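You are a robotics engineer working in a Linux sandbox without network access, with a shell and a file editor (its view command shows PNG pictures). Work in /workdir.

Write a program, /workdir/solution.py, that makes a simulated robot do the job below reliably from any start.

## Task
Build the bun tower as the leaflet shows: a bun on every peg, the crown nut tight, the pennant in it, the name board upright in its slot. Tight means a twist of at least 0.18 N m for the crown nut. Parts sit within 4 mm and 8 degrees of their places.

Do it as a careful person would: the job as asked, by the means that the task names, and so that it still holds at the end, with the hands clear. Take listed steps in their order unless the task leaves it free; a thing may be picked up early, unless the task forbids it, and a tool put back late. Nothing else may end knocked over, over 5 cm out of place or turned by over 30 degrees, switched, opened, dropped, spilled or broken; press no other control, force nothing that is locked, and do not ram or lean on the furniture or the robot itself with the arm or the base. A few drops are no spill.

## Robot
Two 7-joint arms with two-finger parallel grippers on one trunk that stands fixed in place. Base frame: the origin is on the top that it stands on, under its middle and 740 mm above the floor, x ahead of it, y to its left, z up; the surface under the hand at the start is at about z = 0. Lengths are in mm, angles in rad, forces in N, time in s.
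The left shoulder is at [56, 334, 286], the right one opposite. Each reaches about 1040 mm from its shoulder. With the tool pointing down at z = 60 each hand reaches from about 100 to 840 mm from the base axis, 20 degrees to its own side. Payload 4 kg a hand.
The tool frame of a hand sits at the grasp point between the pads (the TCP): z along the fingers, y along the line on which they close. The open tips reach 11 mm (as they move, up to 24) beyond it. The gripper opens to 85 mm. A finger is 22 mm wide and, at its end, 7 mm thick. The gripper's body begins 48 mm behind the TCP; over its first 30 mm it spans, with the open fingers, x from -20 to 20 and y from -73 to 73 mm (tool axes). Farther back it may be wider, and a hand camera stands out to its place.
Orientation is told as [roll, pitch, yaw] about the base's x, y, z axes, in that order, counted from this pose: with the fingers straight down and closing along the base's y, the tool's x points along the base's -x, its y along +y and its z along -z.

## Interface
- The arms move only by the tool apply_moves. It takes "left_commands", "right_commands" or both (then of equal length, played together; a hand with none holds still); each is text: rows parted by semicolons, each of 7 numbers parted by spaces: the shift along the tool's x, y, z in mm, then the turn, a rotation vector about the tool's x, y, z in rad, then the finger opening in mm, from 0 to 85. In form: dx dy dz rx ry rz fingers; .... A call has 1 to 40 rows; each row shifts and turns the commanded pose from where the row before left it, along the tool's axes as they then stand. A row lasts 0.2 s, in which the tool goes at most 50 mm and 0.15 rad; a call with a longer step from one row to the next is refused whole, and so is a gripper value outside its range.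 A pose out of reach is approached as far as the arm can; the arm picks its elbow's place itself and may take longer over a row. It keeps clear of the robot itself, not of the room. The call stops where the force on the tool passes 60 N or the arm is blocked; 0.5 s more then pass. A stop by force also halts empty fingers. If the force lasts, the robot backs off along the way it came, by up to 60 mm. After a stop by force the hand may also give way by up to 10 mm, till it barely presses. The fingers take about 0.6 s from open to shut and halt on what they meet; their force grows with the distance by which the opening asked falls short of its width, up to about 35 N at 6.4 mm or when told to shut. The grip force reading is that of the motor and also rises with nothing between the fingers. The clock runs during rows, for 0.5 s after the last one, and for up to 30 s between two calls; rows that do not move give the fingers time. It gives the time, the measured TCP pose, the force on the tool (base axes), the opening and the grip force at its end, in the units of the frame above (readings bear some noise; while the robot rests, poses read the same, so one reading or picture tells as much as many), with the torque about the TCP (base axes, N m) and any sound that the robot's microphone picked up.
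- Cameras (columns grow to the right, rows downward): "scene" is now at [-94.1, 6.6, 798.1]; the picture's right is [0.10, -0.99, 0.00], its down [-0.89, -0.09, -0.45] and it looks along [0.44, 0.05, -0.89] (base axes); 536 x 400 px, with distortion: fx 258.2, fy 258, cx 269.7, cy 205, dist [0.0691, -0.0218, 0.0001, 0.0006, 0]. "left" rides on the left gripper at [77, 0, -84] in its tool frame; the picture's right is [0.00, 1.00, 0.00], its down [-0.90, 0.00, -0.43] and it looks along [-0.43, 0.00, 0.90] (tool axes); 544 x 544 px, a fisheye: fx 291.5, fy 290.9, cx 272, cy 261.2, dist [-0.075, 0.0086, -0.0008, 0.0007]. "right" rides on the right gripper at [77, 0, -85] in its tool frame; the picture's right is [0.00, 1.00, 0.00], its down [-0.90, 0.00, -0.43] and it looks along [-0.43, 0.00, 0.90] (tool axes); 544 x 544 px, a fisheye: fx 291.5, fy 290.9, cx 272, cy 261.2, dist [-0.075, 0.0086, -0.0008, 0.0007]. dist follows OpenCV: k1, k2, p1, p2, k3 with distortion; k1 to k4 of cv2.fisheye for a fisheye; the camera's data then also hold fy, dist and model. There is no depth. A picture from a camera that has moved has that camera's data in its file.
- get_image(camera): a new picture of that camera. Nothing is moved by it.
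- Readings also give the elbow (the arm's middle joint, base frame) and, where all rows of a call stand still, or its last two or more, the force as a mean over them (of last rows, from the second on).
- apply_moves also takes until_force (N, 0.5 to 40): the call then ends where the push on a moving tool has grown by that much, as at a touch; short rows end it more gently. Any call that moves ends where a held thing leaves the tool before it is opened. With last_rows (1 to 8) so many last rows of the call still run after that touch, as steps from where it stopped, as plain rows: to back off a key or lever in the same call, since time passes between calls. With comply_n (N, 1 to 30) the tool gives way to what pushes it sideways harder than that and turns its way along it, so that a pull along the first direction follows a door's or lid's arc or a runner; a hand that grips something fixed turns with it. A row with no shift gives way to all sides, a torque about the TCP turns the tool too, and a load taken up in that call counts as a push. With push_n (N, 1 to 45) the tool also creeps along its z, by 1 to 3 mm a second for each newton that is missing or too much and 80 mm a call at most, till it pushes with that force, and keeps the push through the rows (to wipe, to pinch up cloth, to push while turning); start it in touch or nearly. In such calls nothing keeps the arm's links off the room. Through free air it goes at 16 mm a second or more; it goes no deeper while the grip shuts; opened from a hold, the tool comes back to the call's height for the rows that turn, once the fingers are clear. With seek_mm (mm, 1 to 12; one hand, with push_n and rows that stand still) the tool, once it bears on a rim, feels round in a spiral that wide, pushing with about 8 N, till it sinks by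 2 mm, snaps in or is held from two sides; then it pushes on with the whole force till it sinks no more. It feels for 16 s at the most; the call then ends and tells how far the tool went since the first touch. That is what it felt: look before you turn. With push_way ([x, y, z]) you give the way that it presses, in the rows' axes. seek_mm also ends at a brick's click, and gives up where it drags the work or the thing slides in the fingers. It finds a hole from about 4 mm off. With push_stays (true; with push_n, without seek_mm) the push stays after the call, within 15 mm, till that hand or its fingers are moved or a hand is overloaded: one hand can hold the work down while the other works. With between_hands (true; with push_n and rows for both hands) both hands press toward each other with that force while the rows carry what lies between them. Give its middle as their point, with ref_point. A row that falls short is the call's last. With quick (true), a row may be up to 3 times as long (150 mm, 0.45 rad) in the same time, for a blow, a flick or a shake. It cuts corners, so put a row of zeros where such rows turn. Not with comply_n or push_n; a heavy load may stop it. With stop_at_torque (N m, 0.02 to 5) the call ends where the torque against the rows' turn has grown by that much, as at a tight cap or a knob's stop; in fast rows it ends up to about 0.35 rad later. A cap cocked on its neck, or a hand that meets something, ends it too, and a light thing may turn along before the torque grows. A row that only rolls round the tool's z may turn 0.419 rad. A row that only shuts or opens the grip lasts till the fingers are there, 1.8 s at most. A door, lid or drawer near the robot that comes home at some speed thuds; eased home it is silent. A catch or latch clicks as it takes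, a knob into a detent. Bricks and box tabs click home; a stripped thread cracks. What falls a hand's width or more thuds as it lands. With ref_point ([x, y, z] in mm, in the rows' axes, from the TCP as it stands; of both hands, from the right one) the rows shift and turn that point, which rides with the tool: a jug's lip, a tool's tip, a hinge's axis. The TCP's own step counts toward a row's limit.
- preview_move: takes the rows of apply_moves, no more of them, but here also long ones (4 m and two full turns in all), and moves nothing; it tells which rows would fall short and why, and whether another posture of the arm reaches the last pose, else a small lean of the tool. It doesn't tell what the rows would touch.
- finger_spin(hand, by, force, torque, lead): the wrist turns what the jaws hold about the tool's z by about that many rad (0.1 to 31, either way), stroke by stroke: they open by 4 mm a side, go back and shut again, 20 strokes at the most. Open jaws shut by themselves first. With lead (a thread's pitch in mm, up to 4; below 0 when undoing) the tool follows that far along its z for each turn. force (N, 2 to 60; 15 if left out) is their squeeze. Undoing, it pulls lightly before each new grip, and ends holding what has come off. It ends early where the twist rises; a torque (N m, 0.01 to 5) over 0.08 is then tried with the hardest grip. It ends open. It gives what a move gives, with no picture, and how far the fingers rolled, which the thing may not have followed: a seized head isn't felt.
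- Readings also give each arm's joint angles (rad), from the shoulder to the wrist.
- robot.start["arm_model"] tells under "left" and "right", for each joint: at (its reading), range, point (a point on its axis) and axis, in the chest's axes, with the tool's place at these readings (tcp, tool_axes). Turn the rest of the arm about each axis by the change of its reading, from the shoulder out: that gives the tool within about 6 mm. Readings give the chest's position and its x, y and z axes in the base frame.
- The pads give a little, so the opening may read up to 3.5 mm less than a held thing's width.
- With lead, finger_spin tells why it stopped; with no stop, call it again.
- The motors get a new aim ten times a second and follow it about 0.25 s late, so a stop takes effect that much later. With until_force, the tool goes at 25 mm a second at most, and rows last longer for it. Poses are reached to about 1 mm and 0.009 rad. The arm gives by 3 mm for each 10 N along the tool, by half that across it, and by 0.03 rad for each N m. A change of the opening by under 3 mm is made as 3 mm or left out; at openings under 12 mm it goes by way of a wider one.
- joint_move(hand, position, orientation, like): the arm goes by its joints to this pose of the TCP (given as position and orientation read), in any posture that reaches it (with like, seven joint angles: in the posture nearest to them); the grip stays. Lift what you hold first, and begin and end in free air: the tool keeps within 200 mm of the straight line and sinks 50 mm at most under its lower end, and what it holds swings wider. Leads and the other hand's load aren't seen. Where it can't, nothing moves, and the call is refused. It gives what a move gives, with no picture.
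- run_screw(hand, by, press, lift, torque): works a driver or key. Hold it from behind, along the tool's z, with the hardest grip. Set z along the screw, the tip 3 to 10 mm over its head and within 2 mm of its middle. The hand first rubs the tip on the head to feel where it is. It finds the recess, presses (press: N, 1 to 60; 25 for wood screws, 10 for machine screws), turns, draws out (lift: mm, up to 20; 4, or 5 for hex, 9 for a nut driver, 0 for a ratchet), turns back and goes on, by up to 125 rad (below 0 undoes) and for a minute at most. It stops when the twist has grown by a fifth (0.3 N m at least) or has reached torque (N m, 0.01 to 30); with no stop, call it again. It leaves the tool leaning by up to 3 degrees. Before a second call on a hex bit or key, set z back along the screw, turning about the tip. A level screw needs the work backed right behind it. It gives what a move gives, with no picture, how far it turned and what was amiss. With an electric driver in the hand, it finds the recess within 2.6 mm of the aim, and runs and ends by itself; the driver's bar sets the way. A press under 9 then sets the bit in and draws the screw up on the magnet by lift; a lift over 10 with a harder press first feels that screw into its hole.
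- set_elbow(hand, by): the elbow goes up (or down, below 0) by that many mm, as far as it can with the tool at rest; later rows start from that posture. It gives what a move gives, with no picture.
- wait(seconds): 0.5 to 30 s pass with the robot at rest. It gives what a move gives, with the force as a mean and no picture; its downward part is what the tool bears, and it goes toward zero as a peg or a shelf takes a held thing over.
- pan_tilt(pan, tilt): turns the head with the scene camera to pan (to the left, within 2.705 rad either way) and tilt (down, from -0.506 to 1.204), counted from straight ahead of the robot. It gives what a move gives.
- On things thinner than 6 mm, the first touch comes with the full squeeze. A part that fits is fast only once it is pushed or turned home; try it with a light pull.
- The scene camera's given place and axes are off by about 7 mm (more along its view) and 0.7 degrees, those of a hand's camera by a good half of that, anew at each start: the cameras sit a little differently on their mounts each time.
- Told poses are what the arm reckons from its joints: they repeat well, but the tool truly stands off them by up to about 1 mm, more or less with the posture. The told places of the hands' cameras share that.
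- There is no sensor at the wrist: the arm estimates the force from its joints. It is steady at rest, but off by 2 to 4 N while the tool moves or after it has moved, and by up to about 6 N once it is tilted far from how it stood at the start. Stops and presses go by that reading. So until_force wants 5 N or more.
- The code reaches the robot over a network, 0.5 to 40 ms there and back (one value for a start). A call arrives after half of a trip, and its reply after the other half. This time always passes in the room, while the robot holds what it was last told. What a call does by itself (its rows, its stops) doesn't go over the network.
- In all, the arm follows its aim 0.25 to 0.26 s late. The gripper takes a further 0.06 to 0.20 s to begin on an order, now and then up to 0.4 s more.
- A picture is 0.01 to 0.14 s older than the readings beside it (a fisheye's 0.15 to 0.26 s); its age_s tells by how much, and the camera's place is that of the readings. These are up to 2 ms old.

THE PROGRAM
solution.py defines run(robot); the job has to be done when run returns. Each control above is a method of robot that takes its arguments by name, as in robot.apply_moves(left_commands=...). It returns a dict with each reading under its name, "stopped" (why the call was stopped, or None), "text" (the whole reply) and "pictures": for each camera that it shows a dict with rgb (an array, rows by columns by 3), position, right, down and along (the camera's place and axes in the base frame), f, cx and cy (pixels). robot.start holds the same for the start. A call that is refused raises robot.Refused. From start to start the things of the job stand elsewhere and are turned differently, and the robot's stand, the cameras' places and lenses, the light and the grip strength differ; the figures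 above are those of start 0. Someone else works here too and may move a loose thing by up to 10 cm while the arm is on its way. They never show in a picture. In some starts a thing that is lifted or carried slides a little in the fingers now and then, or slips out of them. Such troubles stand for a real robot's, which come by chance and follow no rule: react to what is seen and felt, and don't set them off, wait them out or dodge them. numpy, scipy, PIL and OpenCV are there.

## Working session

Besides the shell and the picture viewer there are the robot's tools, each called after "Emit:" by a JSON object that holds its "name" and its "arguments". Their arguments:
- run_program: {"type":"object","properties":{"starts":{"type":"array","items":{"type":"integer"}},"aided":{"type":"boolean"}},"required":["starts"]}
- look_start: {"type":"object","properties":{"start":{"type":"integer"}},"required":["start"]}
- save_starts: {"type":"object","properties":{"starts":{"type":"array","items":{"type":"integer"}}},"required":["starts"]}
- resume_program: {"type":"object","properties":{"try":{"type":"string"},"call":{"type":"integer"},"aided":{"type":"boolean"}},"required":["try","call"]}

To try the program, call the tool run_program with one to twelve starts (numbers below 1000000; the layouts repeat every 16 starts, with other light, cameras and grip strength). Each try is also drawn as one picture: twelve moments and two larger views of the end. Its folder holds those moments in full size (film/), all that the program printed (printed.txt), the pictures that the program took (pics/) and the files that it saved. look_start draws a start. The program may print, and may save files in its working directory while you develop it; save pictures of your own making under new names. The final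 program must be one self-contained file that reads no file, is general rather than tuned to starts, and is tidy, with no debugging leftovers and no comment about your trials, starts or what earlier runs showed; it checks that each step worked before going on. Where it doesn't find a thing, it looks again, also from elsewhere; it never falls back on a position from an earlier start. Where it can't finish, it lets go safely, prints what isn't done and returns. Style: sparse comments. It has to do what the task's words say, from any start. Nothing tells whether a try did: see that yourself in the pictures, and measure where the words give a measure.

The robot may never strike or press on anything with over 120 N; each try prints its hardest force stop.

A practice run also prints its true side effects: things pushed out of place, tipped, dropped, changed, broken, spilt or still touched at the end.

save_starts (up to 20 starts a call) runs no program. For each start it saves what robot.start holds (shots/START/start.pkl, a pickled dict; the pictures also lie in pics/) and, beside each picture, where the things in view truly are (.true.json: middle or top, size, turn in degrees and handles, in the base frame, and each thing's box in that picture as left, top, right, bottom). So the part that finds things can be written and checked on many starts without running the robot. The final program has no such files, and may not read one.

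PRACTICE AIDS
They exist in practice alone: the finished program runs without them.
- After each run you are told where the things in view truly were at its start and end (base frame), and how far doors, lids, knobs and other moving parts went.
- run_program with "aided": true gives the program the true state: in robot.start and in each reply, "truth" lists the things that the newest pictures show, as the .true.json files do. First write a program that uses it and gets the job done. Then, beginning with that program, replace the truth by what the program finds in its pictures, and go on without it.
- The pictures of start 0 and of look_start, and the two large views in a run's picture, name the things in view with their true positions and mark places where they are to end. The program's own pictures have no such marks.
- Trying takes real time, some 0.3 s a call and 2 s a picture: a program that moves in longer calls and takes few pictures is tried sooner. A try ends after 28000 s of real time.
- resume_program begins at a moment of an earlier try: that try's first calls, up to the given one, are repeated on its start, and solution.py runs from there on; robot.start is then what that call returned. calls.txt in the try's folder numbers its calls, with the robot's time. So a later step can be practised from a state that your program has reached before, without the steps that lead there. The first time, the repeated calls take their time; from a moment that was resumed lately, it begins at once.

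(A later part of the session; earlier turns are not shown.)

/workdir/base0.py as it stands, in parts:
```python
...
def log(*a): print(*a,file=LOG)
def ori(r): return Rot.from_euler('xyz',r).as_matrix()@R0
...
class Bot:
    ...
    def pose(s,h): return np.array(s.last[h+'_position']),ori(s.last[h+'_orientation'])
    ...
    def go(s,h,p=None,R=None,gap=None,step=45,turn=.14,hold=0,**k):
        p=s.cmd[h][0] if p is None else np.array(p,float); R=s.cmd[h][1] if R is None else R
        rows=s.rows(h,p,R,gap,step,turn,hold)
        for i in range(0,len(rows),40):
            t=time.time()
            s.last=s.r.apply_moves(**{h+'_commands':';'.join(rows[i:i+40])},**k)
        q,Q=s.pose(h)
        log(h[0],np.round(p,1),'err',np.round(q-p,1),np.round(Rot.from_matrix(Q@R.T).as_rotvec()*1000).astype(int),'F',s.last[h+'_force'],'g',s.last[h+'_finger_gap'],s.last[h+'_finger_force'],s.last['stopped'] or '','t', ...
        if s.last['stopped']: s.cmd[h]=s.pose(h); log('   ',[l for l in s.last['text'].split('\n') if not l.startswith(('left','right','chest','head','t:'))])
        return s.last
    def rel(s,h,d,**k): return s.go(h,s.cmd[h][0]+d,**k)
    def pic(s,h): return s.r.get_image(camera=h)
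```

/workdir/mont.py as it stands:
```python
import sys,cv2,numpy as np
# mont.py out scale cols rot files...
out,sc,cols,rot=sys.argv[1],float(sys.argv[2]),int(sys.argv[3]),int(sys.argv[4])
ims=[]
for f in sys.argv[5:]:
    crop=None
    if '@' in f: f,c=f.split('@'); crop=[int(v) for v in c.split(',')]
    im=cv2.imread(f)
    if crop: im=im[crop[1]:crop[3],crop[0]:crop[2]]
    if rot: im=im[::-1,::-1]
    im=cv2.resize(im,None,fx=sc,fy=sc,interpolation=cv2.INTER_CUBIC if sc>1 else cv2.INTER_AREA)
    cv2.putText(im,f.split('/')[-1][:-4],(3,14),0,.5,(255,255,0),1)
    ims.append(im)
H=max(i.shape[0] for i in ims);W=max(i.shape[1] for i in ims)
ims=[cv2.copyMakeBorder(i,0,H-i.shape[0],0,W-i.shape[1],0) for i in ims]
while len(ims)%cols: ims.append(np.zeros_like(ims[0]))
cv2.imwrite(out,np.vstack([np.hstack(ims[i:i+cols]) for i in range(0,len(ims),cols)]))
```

```bash
cd /workdir; cat runs/005_start0/log.txt;  P=runs/005_start0/pics; F=($(ls $P/*.png | tail -n +4)); echo ${#F[@]}; python3 mont.py v/a.png .9 4 1 ${F[0]} ${F[2]} ${F[4]} ${F[@]:6:5}
```

```text
r [ 230. -160.  300.] err [0.4 0.6 0.9] [0 0 0] F [1.4, -0.6, 0.2] g 85.1 0.1  t 2.1 2.2
r [ 200. -170.   80.] err [0.5 0.4 0.7] [0 2 0] F [1.2, -0.1, 1.1] g 85.1 0.1  t 6.0 4.2
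r [ 200. -170.   80.] err [0.8 0.5 0.8] [0 0 0] F [1.2, -0.1, 0.9] g 85.1 0.0  t 6.8 1.4
r [ 200. -170.   80.] err [0.7 0.5 0.8] [0 2 0] F [1.2, -0.1, 1.0] g 85.1 0.1  t 7.7 1.1
r [ 200.3 -170.    80. ] err [0.4 0.5 0.8] [0 2 0] F [1.2, -0.1, 1.0] g 85.1 0.0  t 8.5 0.9
r [ 200.6 -170.    80. ] err [0.1 0.5 0.8] [0 2 0] F [1.2, -0.1, 1.0] g 85.1 0.1  t 9.4 0.9
r [ 200.9 -170.    80. ] err [-0.1  0.4  0.9] [0 0 0] F [-0.1, 0.2, 0.4] g 85.1 0.0  t 10.8 1.5
r [ 201.2 -170.    80. ] err [-0.4  0.5  0.8] [0 2 0] F [0.4, 0.1, 0.3] g 85.1 0.1  t 11.5 0.7
r [ 200.7 -170.    80. ] err [0.1 0.6 0.8] [0 0 0] F [1.0, -0.4, 0.4] g 85.1 0.1  t 12.2 0.8
r [ 200.2 -170.    80. ] err [-0.4  0.3  0.8] [0 2 0] F [1.0, -0.1, 0.6] g 85.1 0.1  t 12.9 0.6
r [ 200.2 -169.    80. ] err [-0.2 -0.6  0.9] [0 0 0] F [1.0, 0.0, 0.6] g 85.1 0.1  t 13.6 0.6
r [ 200.2 -170.    80. ] err [-0.2  0.5  0.9] [0 0 0] F [0.7, 0.0, 0.2] g 85.1 0.0  t 14.3 0.8
r [ 200.2 -170.    79. ] err [-0.   0.   0.3] [0 2 0] F [1.0, -0.5, 0.5] g 85.1 0.0  t 15.0 0.8
r [ 200.2 -170.    80. ] err [-0.  -0.4  0.2] [0 0 0] F [1.1, -1.0, 0.1] g 85.1 0.0  t 15.7 0.8
r [ 200.2 -170.    70. ] err [0.6 1.  0.8] [-7  7 -2] F [1.1, -1.3, 0.4] g 85.1 0.1  t 16.8 1.2
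r [ 200. -170.   40.] err [ 0.8  1.  30.8] [-7  5  0] F [0.9, -1.6, 0.3] g 85.1 0.0  t 17.5 0.9
r [ 200. -170.    0.] err [ 2.2  2.4 59.7] [-7  5  0] F [-1.2, -1.6, 0.5] g 85.1 0.0  t 19.4 1.6
r [ 200. -170.   40.] err [ 2.   2.5 59.5] [-7  5  0] F [0.3, -1.0, 0.7] g 68.0 0.1  t 20.9 1.3
r [ 200. -170.    0.] err [ 2.   2.  59.6] [-7  5  0] F [-1.4, -1.3, 1.0] g 68.0 0.1  t 25.4 3.8
r [ 200. -170.   40.] err [ 2.3  2.3 59.8] [-7  5  0] F [2.6, -0.5, -1.6] g 44.1 0.0  t 27.0 1.4
r [ 200. -170.    0.] err [ 2.2  2.1 60.2] [-7  5  0] F [0.7, -1.5, 0.6] g 44.1 0.0  t 31.5 3.9
r [ 200. -170.   40.] err [ 1.7  2.8 59.2] [-7  7  0] F [0.1, -0.6, 0.6] g 22.0 0.1  t 33.0 1.9
r [ 200. -170.    0.] err [ 2.4  2.  59.6] [-9  7  2] F [-0.5, -0.2, -0.8] g 22.0 0.0  t 37.5 3.9
r [ 200. -170.   40.] err [ 1.9  2.5 60. ] [-9  7  0] F [0.2, -1.4, -1.4] g 0.0 26.7  t 39.0 2.1
r [ 200. -170.    0.] err [ 1.6  1.8 59.7] [-9  7  2] F [0.9, -1.3, 1.7] g 0.0 26.2  t 43.5 4.1
r [ 200. -170.   90.] err [ 3.   3.2 60.1] [-7  7  4] F [0.1, -1.7, -0.7] g 69.9 0.0  t 44.5 1.2
r [216. -65.  90.] err [ 2.6  3.3 58. ] [-16  11   3] F [-0.2, 0.0, -0.9] g 69.9 0.0  t 45.6 1.0
r [216. -65.  26.] err [ 2.3  2.3 58.5] [-12   8   2] F [0.2, -1.4, 2.0] g 69.9 0.1  t 46.5 0.8
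r [216. -65.  26.] err [ 2.3  2.3 58.7] [-12   8   2] F [0.7, -1.2, 1.6] g 50.2 0.2  t 48.2 1.8
r [216. -65.  26.] err [ 2.3  2.3 58.6] [-12   8   2] F [0.7, -1.2, 1.6] g 46.7 0.0  t 49.5 1.4
r [216. -65.  26.] err [ 2.3  2.3 58.6] [-12   8   2] F [0.7, -1.2, 1.5] g 44.1 0.1  t 50.8 1.6
r [216. -65.  26.] err [ 2.3  2.3 58.6] [-12   8   2] F [0.7, -1.3, 1.6] g 40.7 0.0  t 52.1 1.2
r [216. -65.  26.] err [ 2.3  2.3 58.6] [-12   8   2] F [0.7, -1.3, 1.5] g 38.0 0.1  t 53.4 1.1
r [216. -65. 120.] err [ 2.5  3.1 59.1] [-9  9  2] F [1.4, -1.8, -0.7] g 38.0 0.1  t 54.5 1.4
r [250. -65. 330.] err [ 4.7  4.9 58.1] [-9 11  4] F [0.5, -3.0, 0.8] g 38.0 0.2  t 56.1 1.2
r [300. -40. 380.] err [ 5.1  5.1 58.4] [-5  8  3] F [3.7, -0.2, -0.2] g 38.0 0.2  t 58.6 2.1
l [300.  90. 330.] err [-0.3 -0.1  0.3] [1 0 0] F [1.9, -0.3, 1.6] g 85.1 0.1  t 60.9 1.7
right hand would fall short: row 2 (row 2: the arm would meet the other arm; short by 611.0 mm and 0.0 rad; no clear posture reaches the last pose from here) 0.7389507293701172
right hand would fall short: row 1, 2 (row 1: joint 3, 7 at its end (1 is at the shoulder); short by 1.0 mm and 0.89 rad; another posture of the arm reaches the last pose) 0.34522080421447754 {'stopped': None, 'right hand would fall short': 'row 1, 2 (row 1: joint 3, 7 at its end (1 is at the shoulder); short by 1.0 mm and 0.89 rad; another posture of the arm reaches the last pose)', 'pictures': {}}
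11
```

View /workdir/v/a.png

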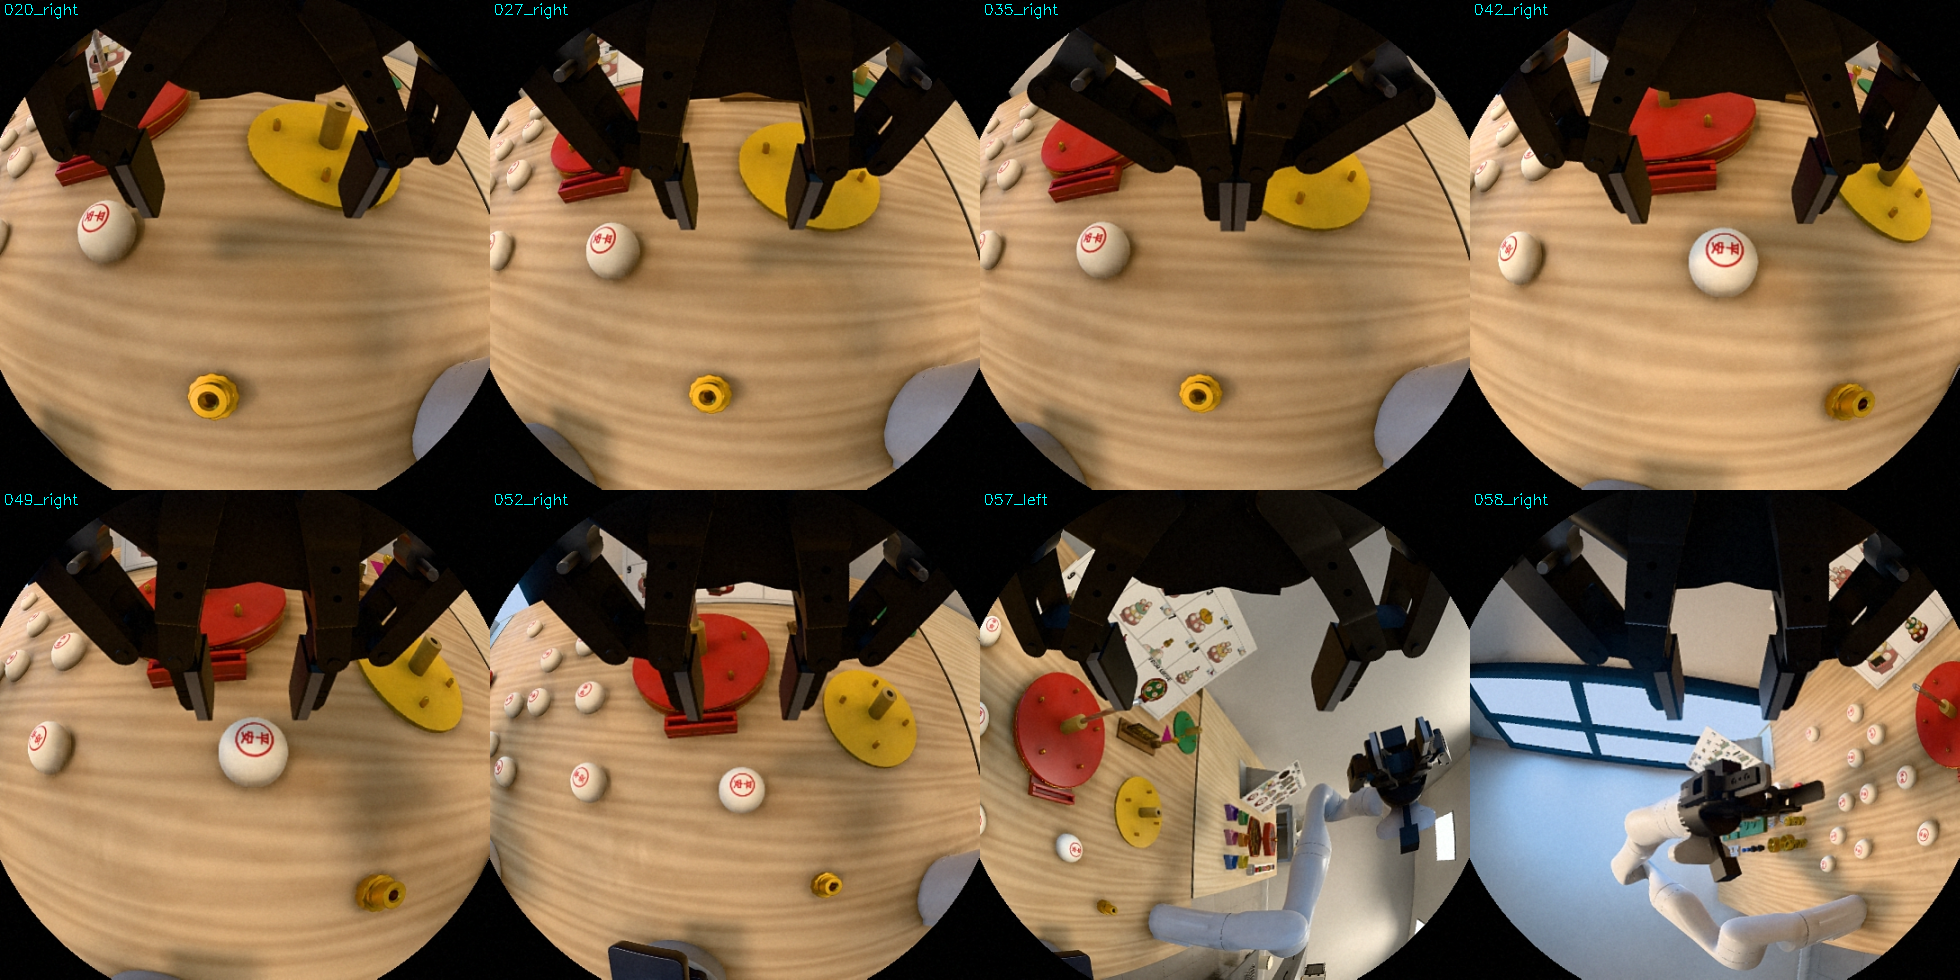

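```bash
cd /workdir; python3 - <<'E'
s=open('base0.py').read()
s=s.replace("""        if s.last['stopped']: s.cmd[h]=s.pose(h); log('   ',[l for l in s.last['text'].split('\\n') if not l.startswith(('left','right','chest','head','t:'))])
""","""        std=('position','orientation','force','moment','finger_gap','finger_force','joint angles','elbow')
        ex=[l for l in s.last['text'].split('\\n') if not l.startswith(tuple(a+'_'+b+':' for a in('left','right') for b in std)+('chest','head','t:','left joints','right joints'))]
        if ex: log('   ',ex)
        if s.last['stopped'] or np.linalg.norm(q-p)>4: s.cmd[h]=s.pose(h)
""")
open('base0.py','w').write(s)
E
cat base0.py > solution.py; cat >> solution.py <<'E'
def run(robot):
    b=Bot(robot)
    h='right'
    D=ori([0,0,0])
    b.go(h,[430,-400,300],D); b.go(h,[430,-400,60])
    for g in (85,68,44,22,0):
        b.go(h,[430,-400,36],gap=g,hold=4); b.pic(h)
        b.go(h,[430,-400,0],step=2,until_force=6)
    b.go(h,[430,-400,120],gap=70); b.go(h,[216,-65,120]); b.go(h,[216,-65,90]); b.pic(h)
    b.go(h,[216,-65,26]); b.pic(h)
    for g in (50,47,44,41,38): b.go(h,gap=g,hold=3)
    b.pic(h)
    b.go(h,[216,-65,120]); b.pic(h)
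    b.go(h,[250,-65,330]); b.go(h,[300,-40,380],ori([1.3,0,0]))
    b.go('left',[350,70,350],ori([-1.4,0,0]))
    b.pic('left'); b.pic(h)
    b.go('left',[400,400,350],ori([0,0,0]))
    b.go(h,[216,-65,300],D); b.go(h,[216,-65,40]); b.go(h,[216,-65,20],step=2,until_force=6); b.go(h,gap=60,hold=2); b.go(h,[216,-65,140])
    P=ori([0,-.5,0])
    b.go(h,[315,-244,140],P,gap=45); b.go(h,[315,-244,100]); b.pic(h); b.go(h,[315-5,-244,48]); b.pic(h)
    b.go(h,gap=0,hold=2); b.pic(h)
    b.go(h,[310,-244,150]); b.pic(h)
    b.go(h,[250,-100,330]); b.go(h,[300,-60,400],Rot.from_euler('x',1.3).as_matrix()@P)
    b.go('left',[350,70,370],ori([-1.4,0,0]))
    b.pic('left'); b.pic(h)
E
```

```text
(no output)
```

Emit:
{"name": "run_program", "arguments": {"starts": [0]}}

```text
start 0: the program ran to its end; ended at 79 s after 56 calls; force stops 0; side effects: none; picture: runs/006_start0/film.png
truly, at the start (base frame, mm): bun tower base middle [384.0, -12.0, 92.0], turned -85.0 degrees; wide tower tier middle [315.0, -244.0, 26.0], turned -62.0 degrees; small tower tier middle [580.0, -403.0, 26.0], turned 44.0 degrees; model bun middle [341.0, 328.0, 16.0], turned -162.0 degrees; model bun middle [217.0, 109.0, 16.0], turned -27.0 degrees; model bun middle [265.0, 371.0, 16.0], turned -176.0 degrees; model bun middle [337.0, 140.0, 16.0], turned 77.0 degrees; model bun middle [195.0, 417.0, 16.0], turned 80.0 degrees; model bun middle [455.0, 193.0, 16.0], turned -79.0 degrees; model bun middle [339.0, 252.0, 16.0], turned -21.0 degrees; model bun middle [219.0, 287.0, 16.0], turned -28.0 degrees; model bun middle [216.0, -65.0, 16.0], turned 177.0 degrees; model bun middle [433.0, 272.0, 16.0], turned -22.0 degrees; model bun middle [570.0, 419.0, 16.0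], turned 172.0 degrees; model bun middle [536.0, 237.0, 16.0], turned -3.0 degrees; pennant middle [494.0, -254.0, 43.0], turned 4.0 degrees
truly, at the end (base frame, mm): bun tower base middle [384.0, -12.0, 92.0], turned -85.0 degrees; wide tower tier middle [315.0, -244.0, 26.0], turned -62.0 degrees; small tower tier middle [580.0, -403.0, 26.0], turned 44.0 degrees; model bun middle [341.0, 328.0, 16.0], turned -162.0 degrees; model bun middle [217.0, 109.0, 16.0], turned -27.0 degrees; model bun middle [265.0, 371.0, 16.0], turned -176.0 degrees; model bun middle [337.0, 140.0, 16.0], turned 77.0 degrees; model bun middle [195.0, 417.0, 16.0], turned 80.0 degrees; model bun middle [455.0, 193.0, 16.0], turned -79.0 degrees; model bun middle [339.0, 252.0, 16.0], turned -21.0 degrees; model bun middle [219.0, 287.0, 16.0], turned -28.0 degrees; model bun middle [215.0, -65.0, 16.0], turned 177.0 degrees; model bun middle [433.0, 272.0, 16.0], turned -22.0 degrees; model bun middle [570.0, 419.0, 16.0], turned 172.0 degrees; model bun middle [536.0, 237.0, 16.0], turned -3.0 degrees; pennant middle [494.0, -254.0, 43.0], turned 4.0 degrees
```

```bash
cd /workdir; cut -c1-230 runs/006_start0/log.txt;  P=runs/006_start0/pics; F=($(ls $P/*.png | tail -n +4)); echo ${#F[@]}; python3 mont.py v/a.png .9 4 1 ${F[@]:6:4} ${F[@]:12:5}
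```

```text
r [ 430. -400.  300.] err [ 0.1 -0.4  0. ] [ 3 -2  2] F [0.4, -1.5, 1.7] g 85.1 0.1  t 3.1 2.4
r [ 430. -400.   60.] err [-0.8  0.  -0.1] [2 0 0] F [-0.3, -2.4, 0.7] g 85.1 0.1  t 4.9 1.3
r [ 430. -400.   36.] err [-0.4  0.1  0.2] [2 0 0] F [0.1, -0.1, -0.4] g 85.1 0.1  t 6.4 1.2
    ['left_mean force: [0.02, 0.15, 0.23]', 'right_mean force: [0.13, -0.22, -0.75]']
r [ 430. -400.    0.] err [-0.7 -0.2 10.6] [2 0 0] F [1.3, 0.0, 1.6] g 85.1 0.6 stopped in row 15 (right hand): the force on the tool changed by as much as was asked; the commanded pose now lies on the row's line, as far along as 
    ["stopped in row 15 (right hand): the force on the tool changed by as much as was asked; the commanded pose now lies on the row's line, as far along as the tool got"]
r [ 430. -400.   36.] err [ 0.6 -0.1  0.5] [0 2 0] F [-0.6, -0.2, -0.3] g 68.0 0.0  t 11.5 1.0
    ['left_mean force: [0.04, 0.1, 0.13]', 'right_mean force: [-0.66, -0.28, 0.09]']
r [ 430. -400.    0.] err [ 0.8  0.4 16.7] [0 2 0] F [-0.4, -0.6, 1.1] g 68.4 0.4 stopped in row 12 (right hand): the force on the tool changed by as much as was asked; the commanded pose now lies on the row's line, as far along a
    ["stopped in row 12 (right hand): the force on the tool changed by as much as was asked; the commanded pose now lies on the row's line, as far along as the tool got"]
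r [ 430. -400.   36.] err [-0.6 -0.5 -0.3] [0 0 0] F [1.2, -1.2, 1.1] g 44.5 0.2  t 15.9 1.2
    ['left_mean force: [0.0, 0.11, 0.21]', 'right_mean force: [1.12, -1.11, 1.26]']
r [ 430. -400.    0.] err [-0.4 -0.4 21.8] [0 0 0] F [1.4, -2.0, 2.0] g 44.5 0.2 stopped in row 10 (right hand): the force on the tool changed by as much as was asked; the commanded pose now lies on the row's line, as far along as
    ["stopped in row 10 (right hand): the force on the tool changed by as much as was asked; the commanded pose now lies on the row's line, as far along as the tool got"]
r [ 430. -400.   36.] err [ 0.1  0.3 -0.5] [0 0 0] F [-0.6, -1.6, -0.7] g 22.0 0.1  t 19.9 1.2
    ['left_mean force: [0.03, 0.04, 0.2]', 'right_mean force: [-0.52, -1.5, -0.51]']
r [ 430. -400.    0.] err [ 0.4  0.1 24. ] [0 0 0] F [0.8, -1.2, 1.3] g 22.0 0.1 stopped in row 8 (right hand): the force on the tool changed by as much as was asked; the commanded pose now lies on the row's line, as far along as 
    ["stopped in row 8 (right hand): the force on the tool changed by as much as was asked; the commanded pose now lies on the row's line, as far along as the tool got"]
r [ 430. -400.   36.] err [-1.1  0.2 -0.1] [0 0 0] F [-0.2, -2.0, 0.0] g 0.0 26.2  t 23.6 1.2
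    ['left_mean force: [0.07, -0.04, 0.15]', 'right_mean force: [-0.19, -1.88, 0.02]']
r [ 430. -400.    0.] err [-0.3  0.1 23.7] [0 0 0] F [-0.5, -1.2, 2.4] g 0.0 26.4 stopped in row 8 (right hand): the force on the tool changed by as much as was asked; the commanded pose now lies on the row's line, as far along as
    ["stopped in row 8 (right hand): the force on the tool changed by as much as was asked; the commanded pose now lies on the row's line, as far along as the tool got"]
r [ 430. -400.  120.] err [-0.4  0.2  0.1] [-4 -5  2] F [0.0, -1.6, 0.0] g 69.9 0.0  t 26.8 0.8
r [216. -65. 120.] err [-0.3 -0.7 -0.7] [-2 -2  0] F [0.7, -2.5, 2.2] g 69.9 0.0  t 29.9 2.1
r [216. -65.  90.] err [-0.4  0.1  0.1] [-4 -2  0] F [1.6, -2.6, 0.7] g 69.9 0.0  t 31.3 1.3
r [216. -65.  26.] err [-0.5 -0.1 -0.8] [-4  0  0] F [0.2, -0.3, 0.4] g 69.9 0.1  t 32.2 0.8
r [216. -65.  26.] err [ 0.2 -0.2 -0.3] [-4  0  0] F [-0.8, -0.5, 1.1] g 50.2 0.0  t 34.1 2.1
    ['left_mean force: [0.06, -0.11, 0.23]', 'right_mean force: [-0.77, -0.64, 0.86]']
r [216. -65.  26.] err [ 0.1 -0.2 -0.4] [-4  0  0] F [-0.9, -0.6, 0.9] g 46.7 0.0  t 35.5 1.0
    ['left_mean force: [0.06, -0.1, 0.25]', 'right_mean force: [-0.89, -0.54, 1.03]']
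r [216. -65.  26.] err [ 0.1 -0.2 -0.4] [-4  0  0] F [-1.0, -0.5, 1.0] g 44.5 0.6  t 36.8 1.8
    ['left_mean force: [0.03, -0.13, 0.25]', 'right_mean force: [-0.92, -0.57, 1.08]']
r [216. -65.  26.] err [ 0.1 -0.2 -0.2] [-4  0  0] F [-0.8, -0.6, 1.3] g 44.5 19.2  t 38.3 2.0
    ['left_mean force: [0.04, -0.13, 0.25]', 'right_mean force: [-0.89, -0.58, 1.32]']
r [216. -65.  26.] err [ 0.1 -0.2 -0.2] [-4  0  0] F [-0.9, -0.7, 1.3] g 44.5 27.2  t 39.6 1.8
    ['left_mean force: [0.04, -0.11, 0.24]', 'right_mean force: [-0.85, -0.57, 1.22]']
r [216. -65. 120.] err [-0.6 -0.3  0. ] [-4  0  0] F [1.2, -0.3, -0.9] g 44.5 27.0  t 40.8 2.0
r [250. -65. 330.] err [-1.   0.1 -0.6] [-4  0  2] F [-1.1, -2.2, -1.4] g 44.5 27.4  t 42.4 2.3
r [300. -40. 380.] err [-0.8  0.7 -0.9] [ 2 -2  2] F [3.7, 0.2, -1.3] g 44.5 27.2  t 46.9 6.8
l [350.  70. 350.] err [-0.4 -0.1  0.6] [-2  0 -2] F [2.1, 0.0, 1.0] g 85.1 0.1  t 49.8 3.6
l [400. 400. 350.] err [0.4 0.7 0. ] [-2  2 -2] F [-0.2, -0.2, 0.5] g 85.1 0.1  t 52.5 2.8
r [216. -65. 300.] err [-0.2 -0.2 -0.2] [-5 -3 -2] F [1.0, -0.8, -1.4] g 44.5 27.2  t 55.0 3.3
r [216. -65.  40.] err [-0.6 -0.8 -0.1] [-5 -3 -2] F [0.0, -1.7, 0.3] g 44.5 26.9  t 56.7 2.5
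r [216. -65.  20.] err [-0.3 -0.3  5.6] [-4 -3 -2] F [0.7, -2.4, 2.1] g 44.5 27.5 stopped in row 9 (right hand): the force on the tool changed by as much as was asked; the commanded pose now lies on the row's line, as far along as
    ["stopped in row 9 (right hand): the force on the tool changed by as much as was asked; the commanded pose now lies on the row's line, as far along as the tool got"]
r [215.7 -65.3  25.6] err [0. 0. 0.] [0 0 0] F [0.9, -2.2, 1.7] g 60.0 0.1  t 60.6 1.6
    ['left_mean force: [-0.76, 0.03, 0.78]', 'right_mean force: [0.83, -2.25, 1.77]']
r [216. -65. 140.] err [ 0.3 -1.   0.3] [ 4 -1  0] F [0.9, -1.9, -0.2] g 60.0 0.2  t 61.7 0.9
r [ 315. -244.  140.] err [-27.6  52.6  -0.2] [  0 153   0] F [-0.6, 0.3, -0.4] g 45.2 0.0  t 67.0 3.5
    ['right hand out of reach, approached as far as the arm can: row 4 (row 4: joint 4 at its end (1 is at the shoulder); short by 20.0 mm and 0.052 rad)']
r [ 315. -244.  100.] err [-25.4  50.4  38.7] [-2  0 -3] F [-1.9, 1.5, 1.5] g 45.2 0.0  t 67.7 0.8
    ['right hand out of reach, approached as far as the arm can: row 1 (row 1: joint 4 at its end (1 is at the shoulder); short by 32.0 mm and 0.0 rad)']
r [ 310. -244.   48.] err [-19.3  49.6  88.5] [0 0 0] F [-1.7, -0.6, 1.4] g 45.2 0.1  t 68.4 0.6
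    ['right hand out of reach, approached as far as the arm can: row 1 (row 1: joint 4 at its end (1 is at the shoulder); short by 33.0 mm and 0.0 rad)']
r [ 290.7 -194.4  136.5] err [-0.1  0.2 -0.1] [1 6 0] F [-1.9, -0.8, 1.4] g 0.0 28.6  t 70.0 1.3
    ['left_mean force: [-0.82, 0.05, 0.74]', 'right_mean force: [-1.85, -0.76, 1.39]']
r [ 310. -244.  150.] err [1.3 1.  1.7] [-7  7  2] F [0.7, -1.3, -1.2] g 0.0 27.6  t 71.2 1.0
r [ 250. -100.  330.] err [ 1.1  0.6 -0.1] [-7  3  3] F [1.9, -1.4, 2.3] g 0.0 28.5  t 73.1 1.6
r [300. -60. 400.] err [-3.6 -3.1 -5.8] [-142   21   16] F [2.9, -0.3, -0.3] g 0.0 28.1  t 76.3 3.3
    ['right hand out of reach, approached as far as the arm can: row 10 (row 10: joint 4 at its end (1 is at the shoulder); short by 8.0 mm and 0.14 rad)']
l [350.  70. 370.] err [-0.4  1.   0. ] [ 3  0 -3] F [1.2, -1.1, 2.3] g 85.1 0.0  t 78.8 2.5
17
```

View /workdir/v/a.png

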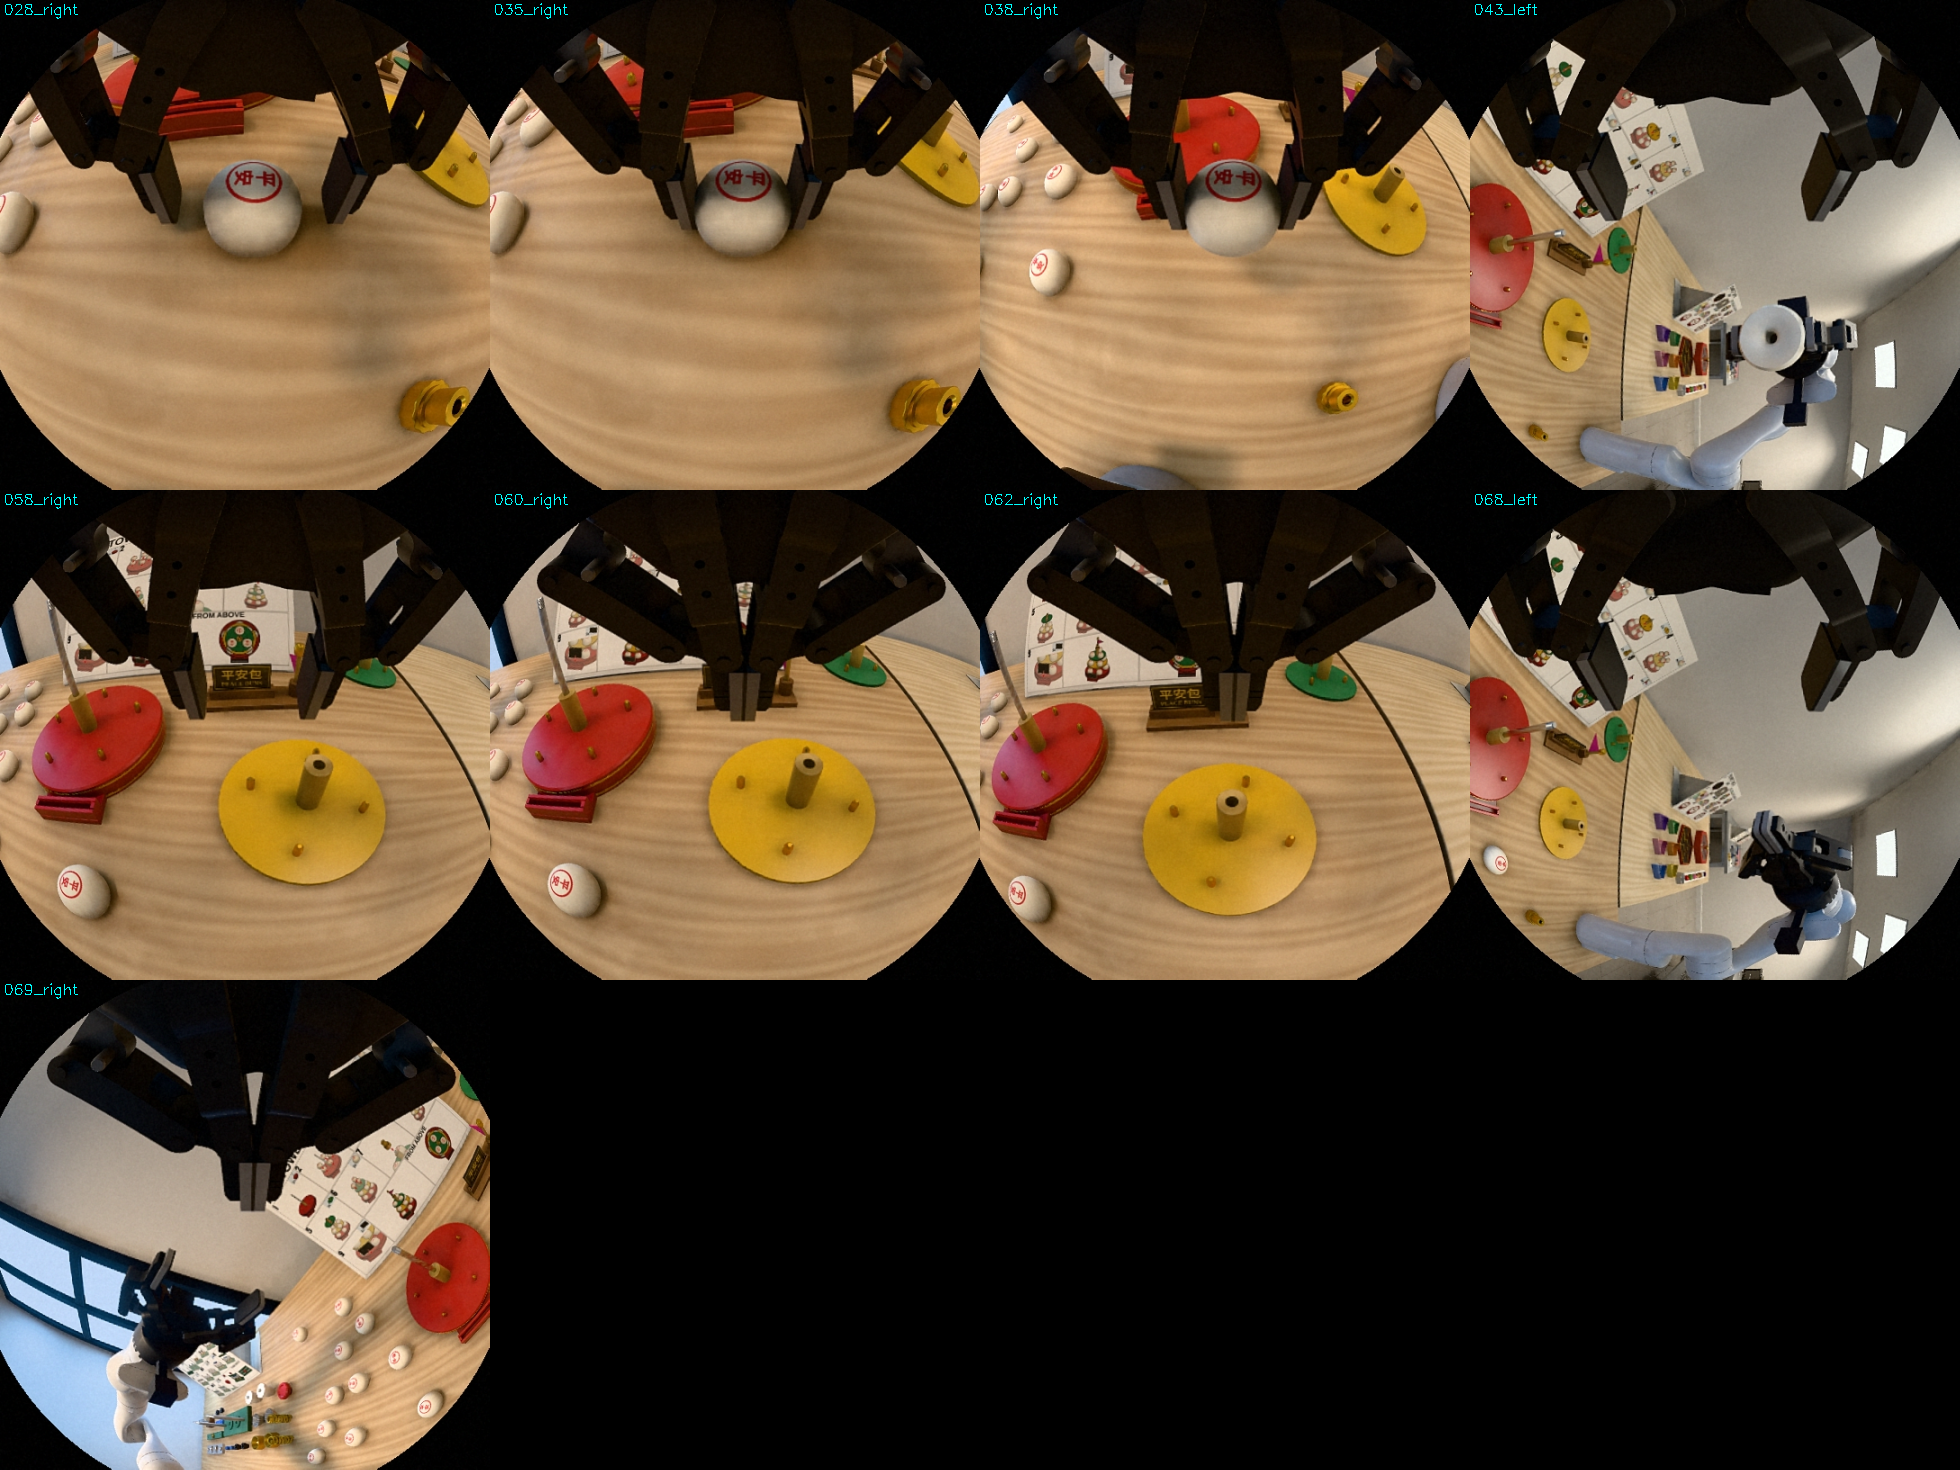

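```bash
cd /workdir
python3 - <<'E'
s=open('base0.py').read()
s=s.replace("+('chest','head','t:','left joints','right joints'))]","+('chest','head','t:','left joints','right joints','left_mean','right_mean','stopped in'))]")
s=s.replace("s.last['stopped'] or '','t'","(s.last['stopped'] or '')[:70],'M',s.last[h+'_moment'],'t'")
s+='''
    def settle(s,h,p,R):
        p=np.array(p,float)
        s.go(h,p,R)
        for i in range(3):
            q,Q=s.pose(h)
            if np.linalg.norm((q-p)[:2])<.4 and Rot.from_matrix(Q@R.T).magnitude()<.004: break
            s.cmd[h]=(q,Q); s.go(h,p,R)
    def turn(s,h,p,y0,y1,lean):
        n=int(np.ceil(abs(y1-y0)/2.5)); p0=s.cmd[h][0]
        for i in range(1,n+1): s.go(h,p0+(np.array(p)-p0)*i/n,ori([0,-lean,y0+(y1-y0)*i/n]))
'''
open('base0.py','w').write(s)
E
cat base0.py > solution.py; cat >> solution.py <<'E'
def run(robot):
    b=Bot(robot)
    h='right'
    D=ori([0,0,0]); X=Rot.from_euler('x',1.3).as_matrix()
    A=np.array([394.4,-11.1]); th=np.radians(5.2)
    def at(r,a,z): return np.array([*(A+r*np.array([np.cos(th+a),np.sin(th+a)])),z])
    b.go('left',[380,90,420],ori([-1.4,0,0]))if 0 else None
    # bun with 2.5 mm offset
    b.go(h,[216,-65,120],D,gap=62); b.go(h,[216,-65,26]); b.go(h,gap=0); b.go(h,[216,-65,120])
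    P=at(65,np.radians(144),120)+[2.5,0,0]; R=ori([0,0,-.5]); b.go(h,P,R); b.pic(h); b.settle(h,P-[0,0,55],R); b.pic(h)
    b.go(h,P-[0,0,80],step=2,until_force=8); b.pic(h); b.go(h,gap=58); b.pic(h); b.go(h,P); b.pic(h)
    # wide tier
    L=.45; R=ori([0,-L,-1.2]); T=np.array([315.2,-244.1,52-13])-12*R[:,2]
    b.go(h,[280,-100,160]); b.go(h,T+[0,0,100],R,gap=45); b.pic(h); b.settle(h,T,R); b.go(h,gap=0); b.pic(h); b.go(h,T+[0,0,100]); b.pic(h)
    b.go(h,[330,-160,330]); b.go(h,[420,-120,430],X@R)
    b.go('left',[450,80,390],ori([-1.4,0,0])); b.pic('left'); b.go('left',[400,400,350],D)
    off=T-[315.2,-244.1,0]
    b.go(h,at(0,0,230)+off,R); b.pic(h); b.settle(h,at(0,0,190)+off,R); b.pic(h)
    b.go(h,at(0,0,160)+off,step=2,until_force=8); b.go(h,at(0,0,110)+off,step=5,until_force=8); b.go(h,at(0,0,60)+off,step=5,until_force=8); b.pic(h)
    b.go(h,gap=45); b.rel(h,-R[:,2]*60); b.rel(h,[0,0,150]); b.pic(h)
    # small tier
    R=ori([0,-L,.5]); T=np.array([580,-403,52-13])-12*R[:,2]; off=T-[580,-403,0]
    b.go(h,[500,-350,280],ori([0,0,-.6])); R=ori([0,-L,-.7]); T=np.array([580,-403,52-13])-12*R[:,2]; off=T-[580,-403,0]
    b.go(h,T+[0,0,100],R); b.pic(h); b.settle(h,T,R); b.go(h,gap=0); b.pic(h); b.go(h,T+[0,0,100]); b.go(h,[480,-350,290])
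    b.go(h,at(0,0,230)+off,R); b.pic(h); b.settle(h,at(0,0,190)+off+[2,0,0],R)
    b.go(h,at(0,0,160)+off+[2,0,0],step=2,until_force=8); b.go(h,at(0,0,112)+off,step=5,until_force=8); b.pic(h)
    b.go(h,gap=45); b.rel(h,-R[:,2]*60); b.rel(h,[0,0,80]); b.pic(h)
    # nut
    R=ori([0,-.45,-1.9]); N=np.array([112.2,-148.7,0]); T=N+[0,0,24]-14*R[:,2]
    b.go(h,[250,-100,280],R); b.go(h,T+[0,0,80]); b.pic(h); b.settle(h,T,R); b.go(h,gap=0); b.pic(h); b.go(h,T+[0,0,100]); b.pic(h)
    b.go(h,[300,-160,330]); b.go(h,[400,-60,430],X@R)
    b.go('left',[430,50,390],ori([-1.4,0,0])); b.pic('left'); b.go('left',[400,400,350],D)
    off=T-N; b.go(h,[380,-260,300],R); b.go(h,np.array([340,-280,10])+off); b.go(h,np.array([340,-280,-5])+off,step=2,until_force=6); b.go(h,gap=45); b.rel(h,[0,0,80])
    R=ori([0,0,-1.9]); b.go(h,[340,-280,110],R); b.pic(h); b.settle(h,[340,-280,30],R); b.go(h,gap=0); b.pic(h); b.go(h,[340,-280,270]); b.pic(h)
    b.go(h,at(0,0,260),R); b.pic(h); b.settle(h,at(0,0,220),R); b.pic(h); b.go(h,at(0,0,195),step=1.5,until_force=6); b.pic(h)
E
```

```text
(no output)
```

Emit:
{"name": "run_program", "arguments": {"starts": [0]}}

```text
start 0: the program ran to its end; ended at 114 s after 104 calls; force stops 0; side effects: bt crown is still touched; picture: runs/007_start0/film.png
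truly, at the start (base frame, mm): bun tower base middle [384.0, -12.0, 92.0], turned -85.0 degrees; wide tower tier middle [315.0, -244.0, 26.0], turned -62.0 degrees; small tower tier middle [580.0, -403.0, 26.0], turned 44.0 degrees; model bun middle [341.0, 328.0, 16.0], turned -162.0 degrees; model bun middle [217.0, 109.0, 16.0], turned -27.0 degrees; model bun middle [265.0, 371.0, 16.0], turned -176.0 degrees; model bun middle [337.0, 140.0, 16.0], turned 77.0 degrees; model bun middle [195.0, 417.0, 16.0], turned 80.0 degrees; model bun middle [455.0, 193.0, 16.0], turned -79.0 degrees; model bun middle [339.0, 252.0, 16.0], turned -21.0 degrees; model bun middle [219.0, 287.0, 16.0], turned -28.0 degrees; model bun middle [216.0, -65.0, 16.0], turned 177.0 degrees; model bun middle [433.0, 272.0, 16.0], turned -22.0 degrees; model bun middle [570.0, 419.0, 16.0], turned 172.0 degrees; model bun middle [536.0, 237.0, 16.0], turned -3.0 degrees; pennant middle [494.0, -254.0, 43.0], turned 4.0 degrees
truly, at the end (base frame, mm): bun tower base middle [384.0, -12.0, 92.0], turned -85.0 degrees; wide tower tier middle [394.0, -11.0, 96.0], turned -62.0 degrees; small tower tier middle [394.0, -11.0, 148.0], turned 46.0 degrees; model bun middle [341.0, 328.0, 16.0], turned -162.0 degrees; model bun middle [217.0, 109.0, 16.0], turned -27.0 degrees; model bun middle [265.0, 371.0, 16.0], turned -176.0 degrees; model bun middle [337.0, 140.0, 16.0], turned 77.0 degrees; model bun middle [195.0, 417.0, 16.0], turned 80.0 degrees; model bun middle [455.0, 193.0, 16.0], turned -79.0 degrees; model bun middle [339.0, 252.0, 16.0], turned -21.0 degrees; model bun middle [219.0, 287.0, 16.0], turned -28.0 degrees; model bun middle [340.0, 22.0, 40.0], turned 149.0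 degrees; model bun middle [433.0, 272.0, 16.0], turned -22.0 degrees; model bun middle [570.0, 419.0, 16.0], turned 172.0 degrees; model bun middle [536.0, 237.0, 16.0], turned -3.0 degrees; pennant middle [494.0, -254.0, 43.0], turned 4.0 degrees
```

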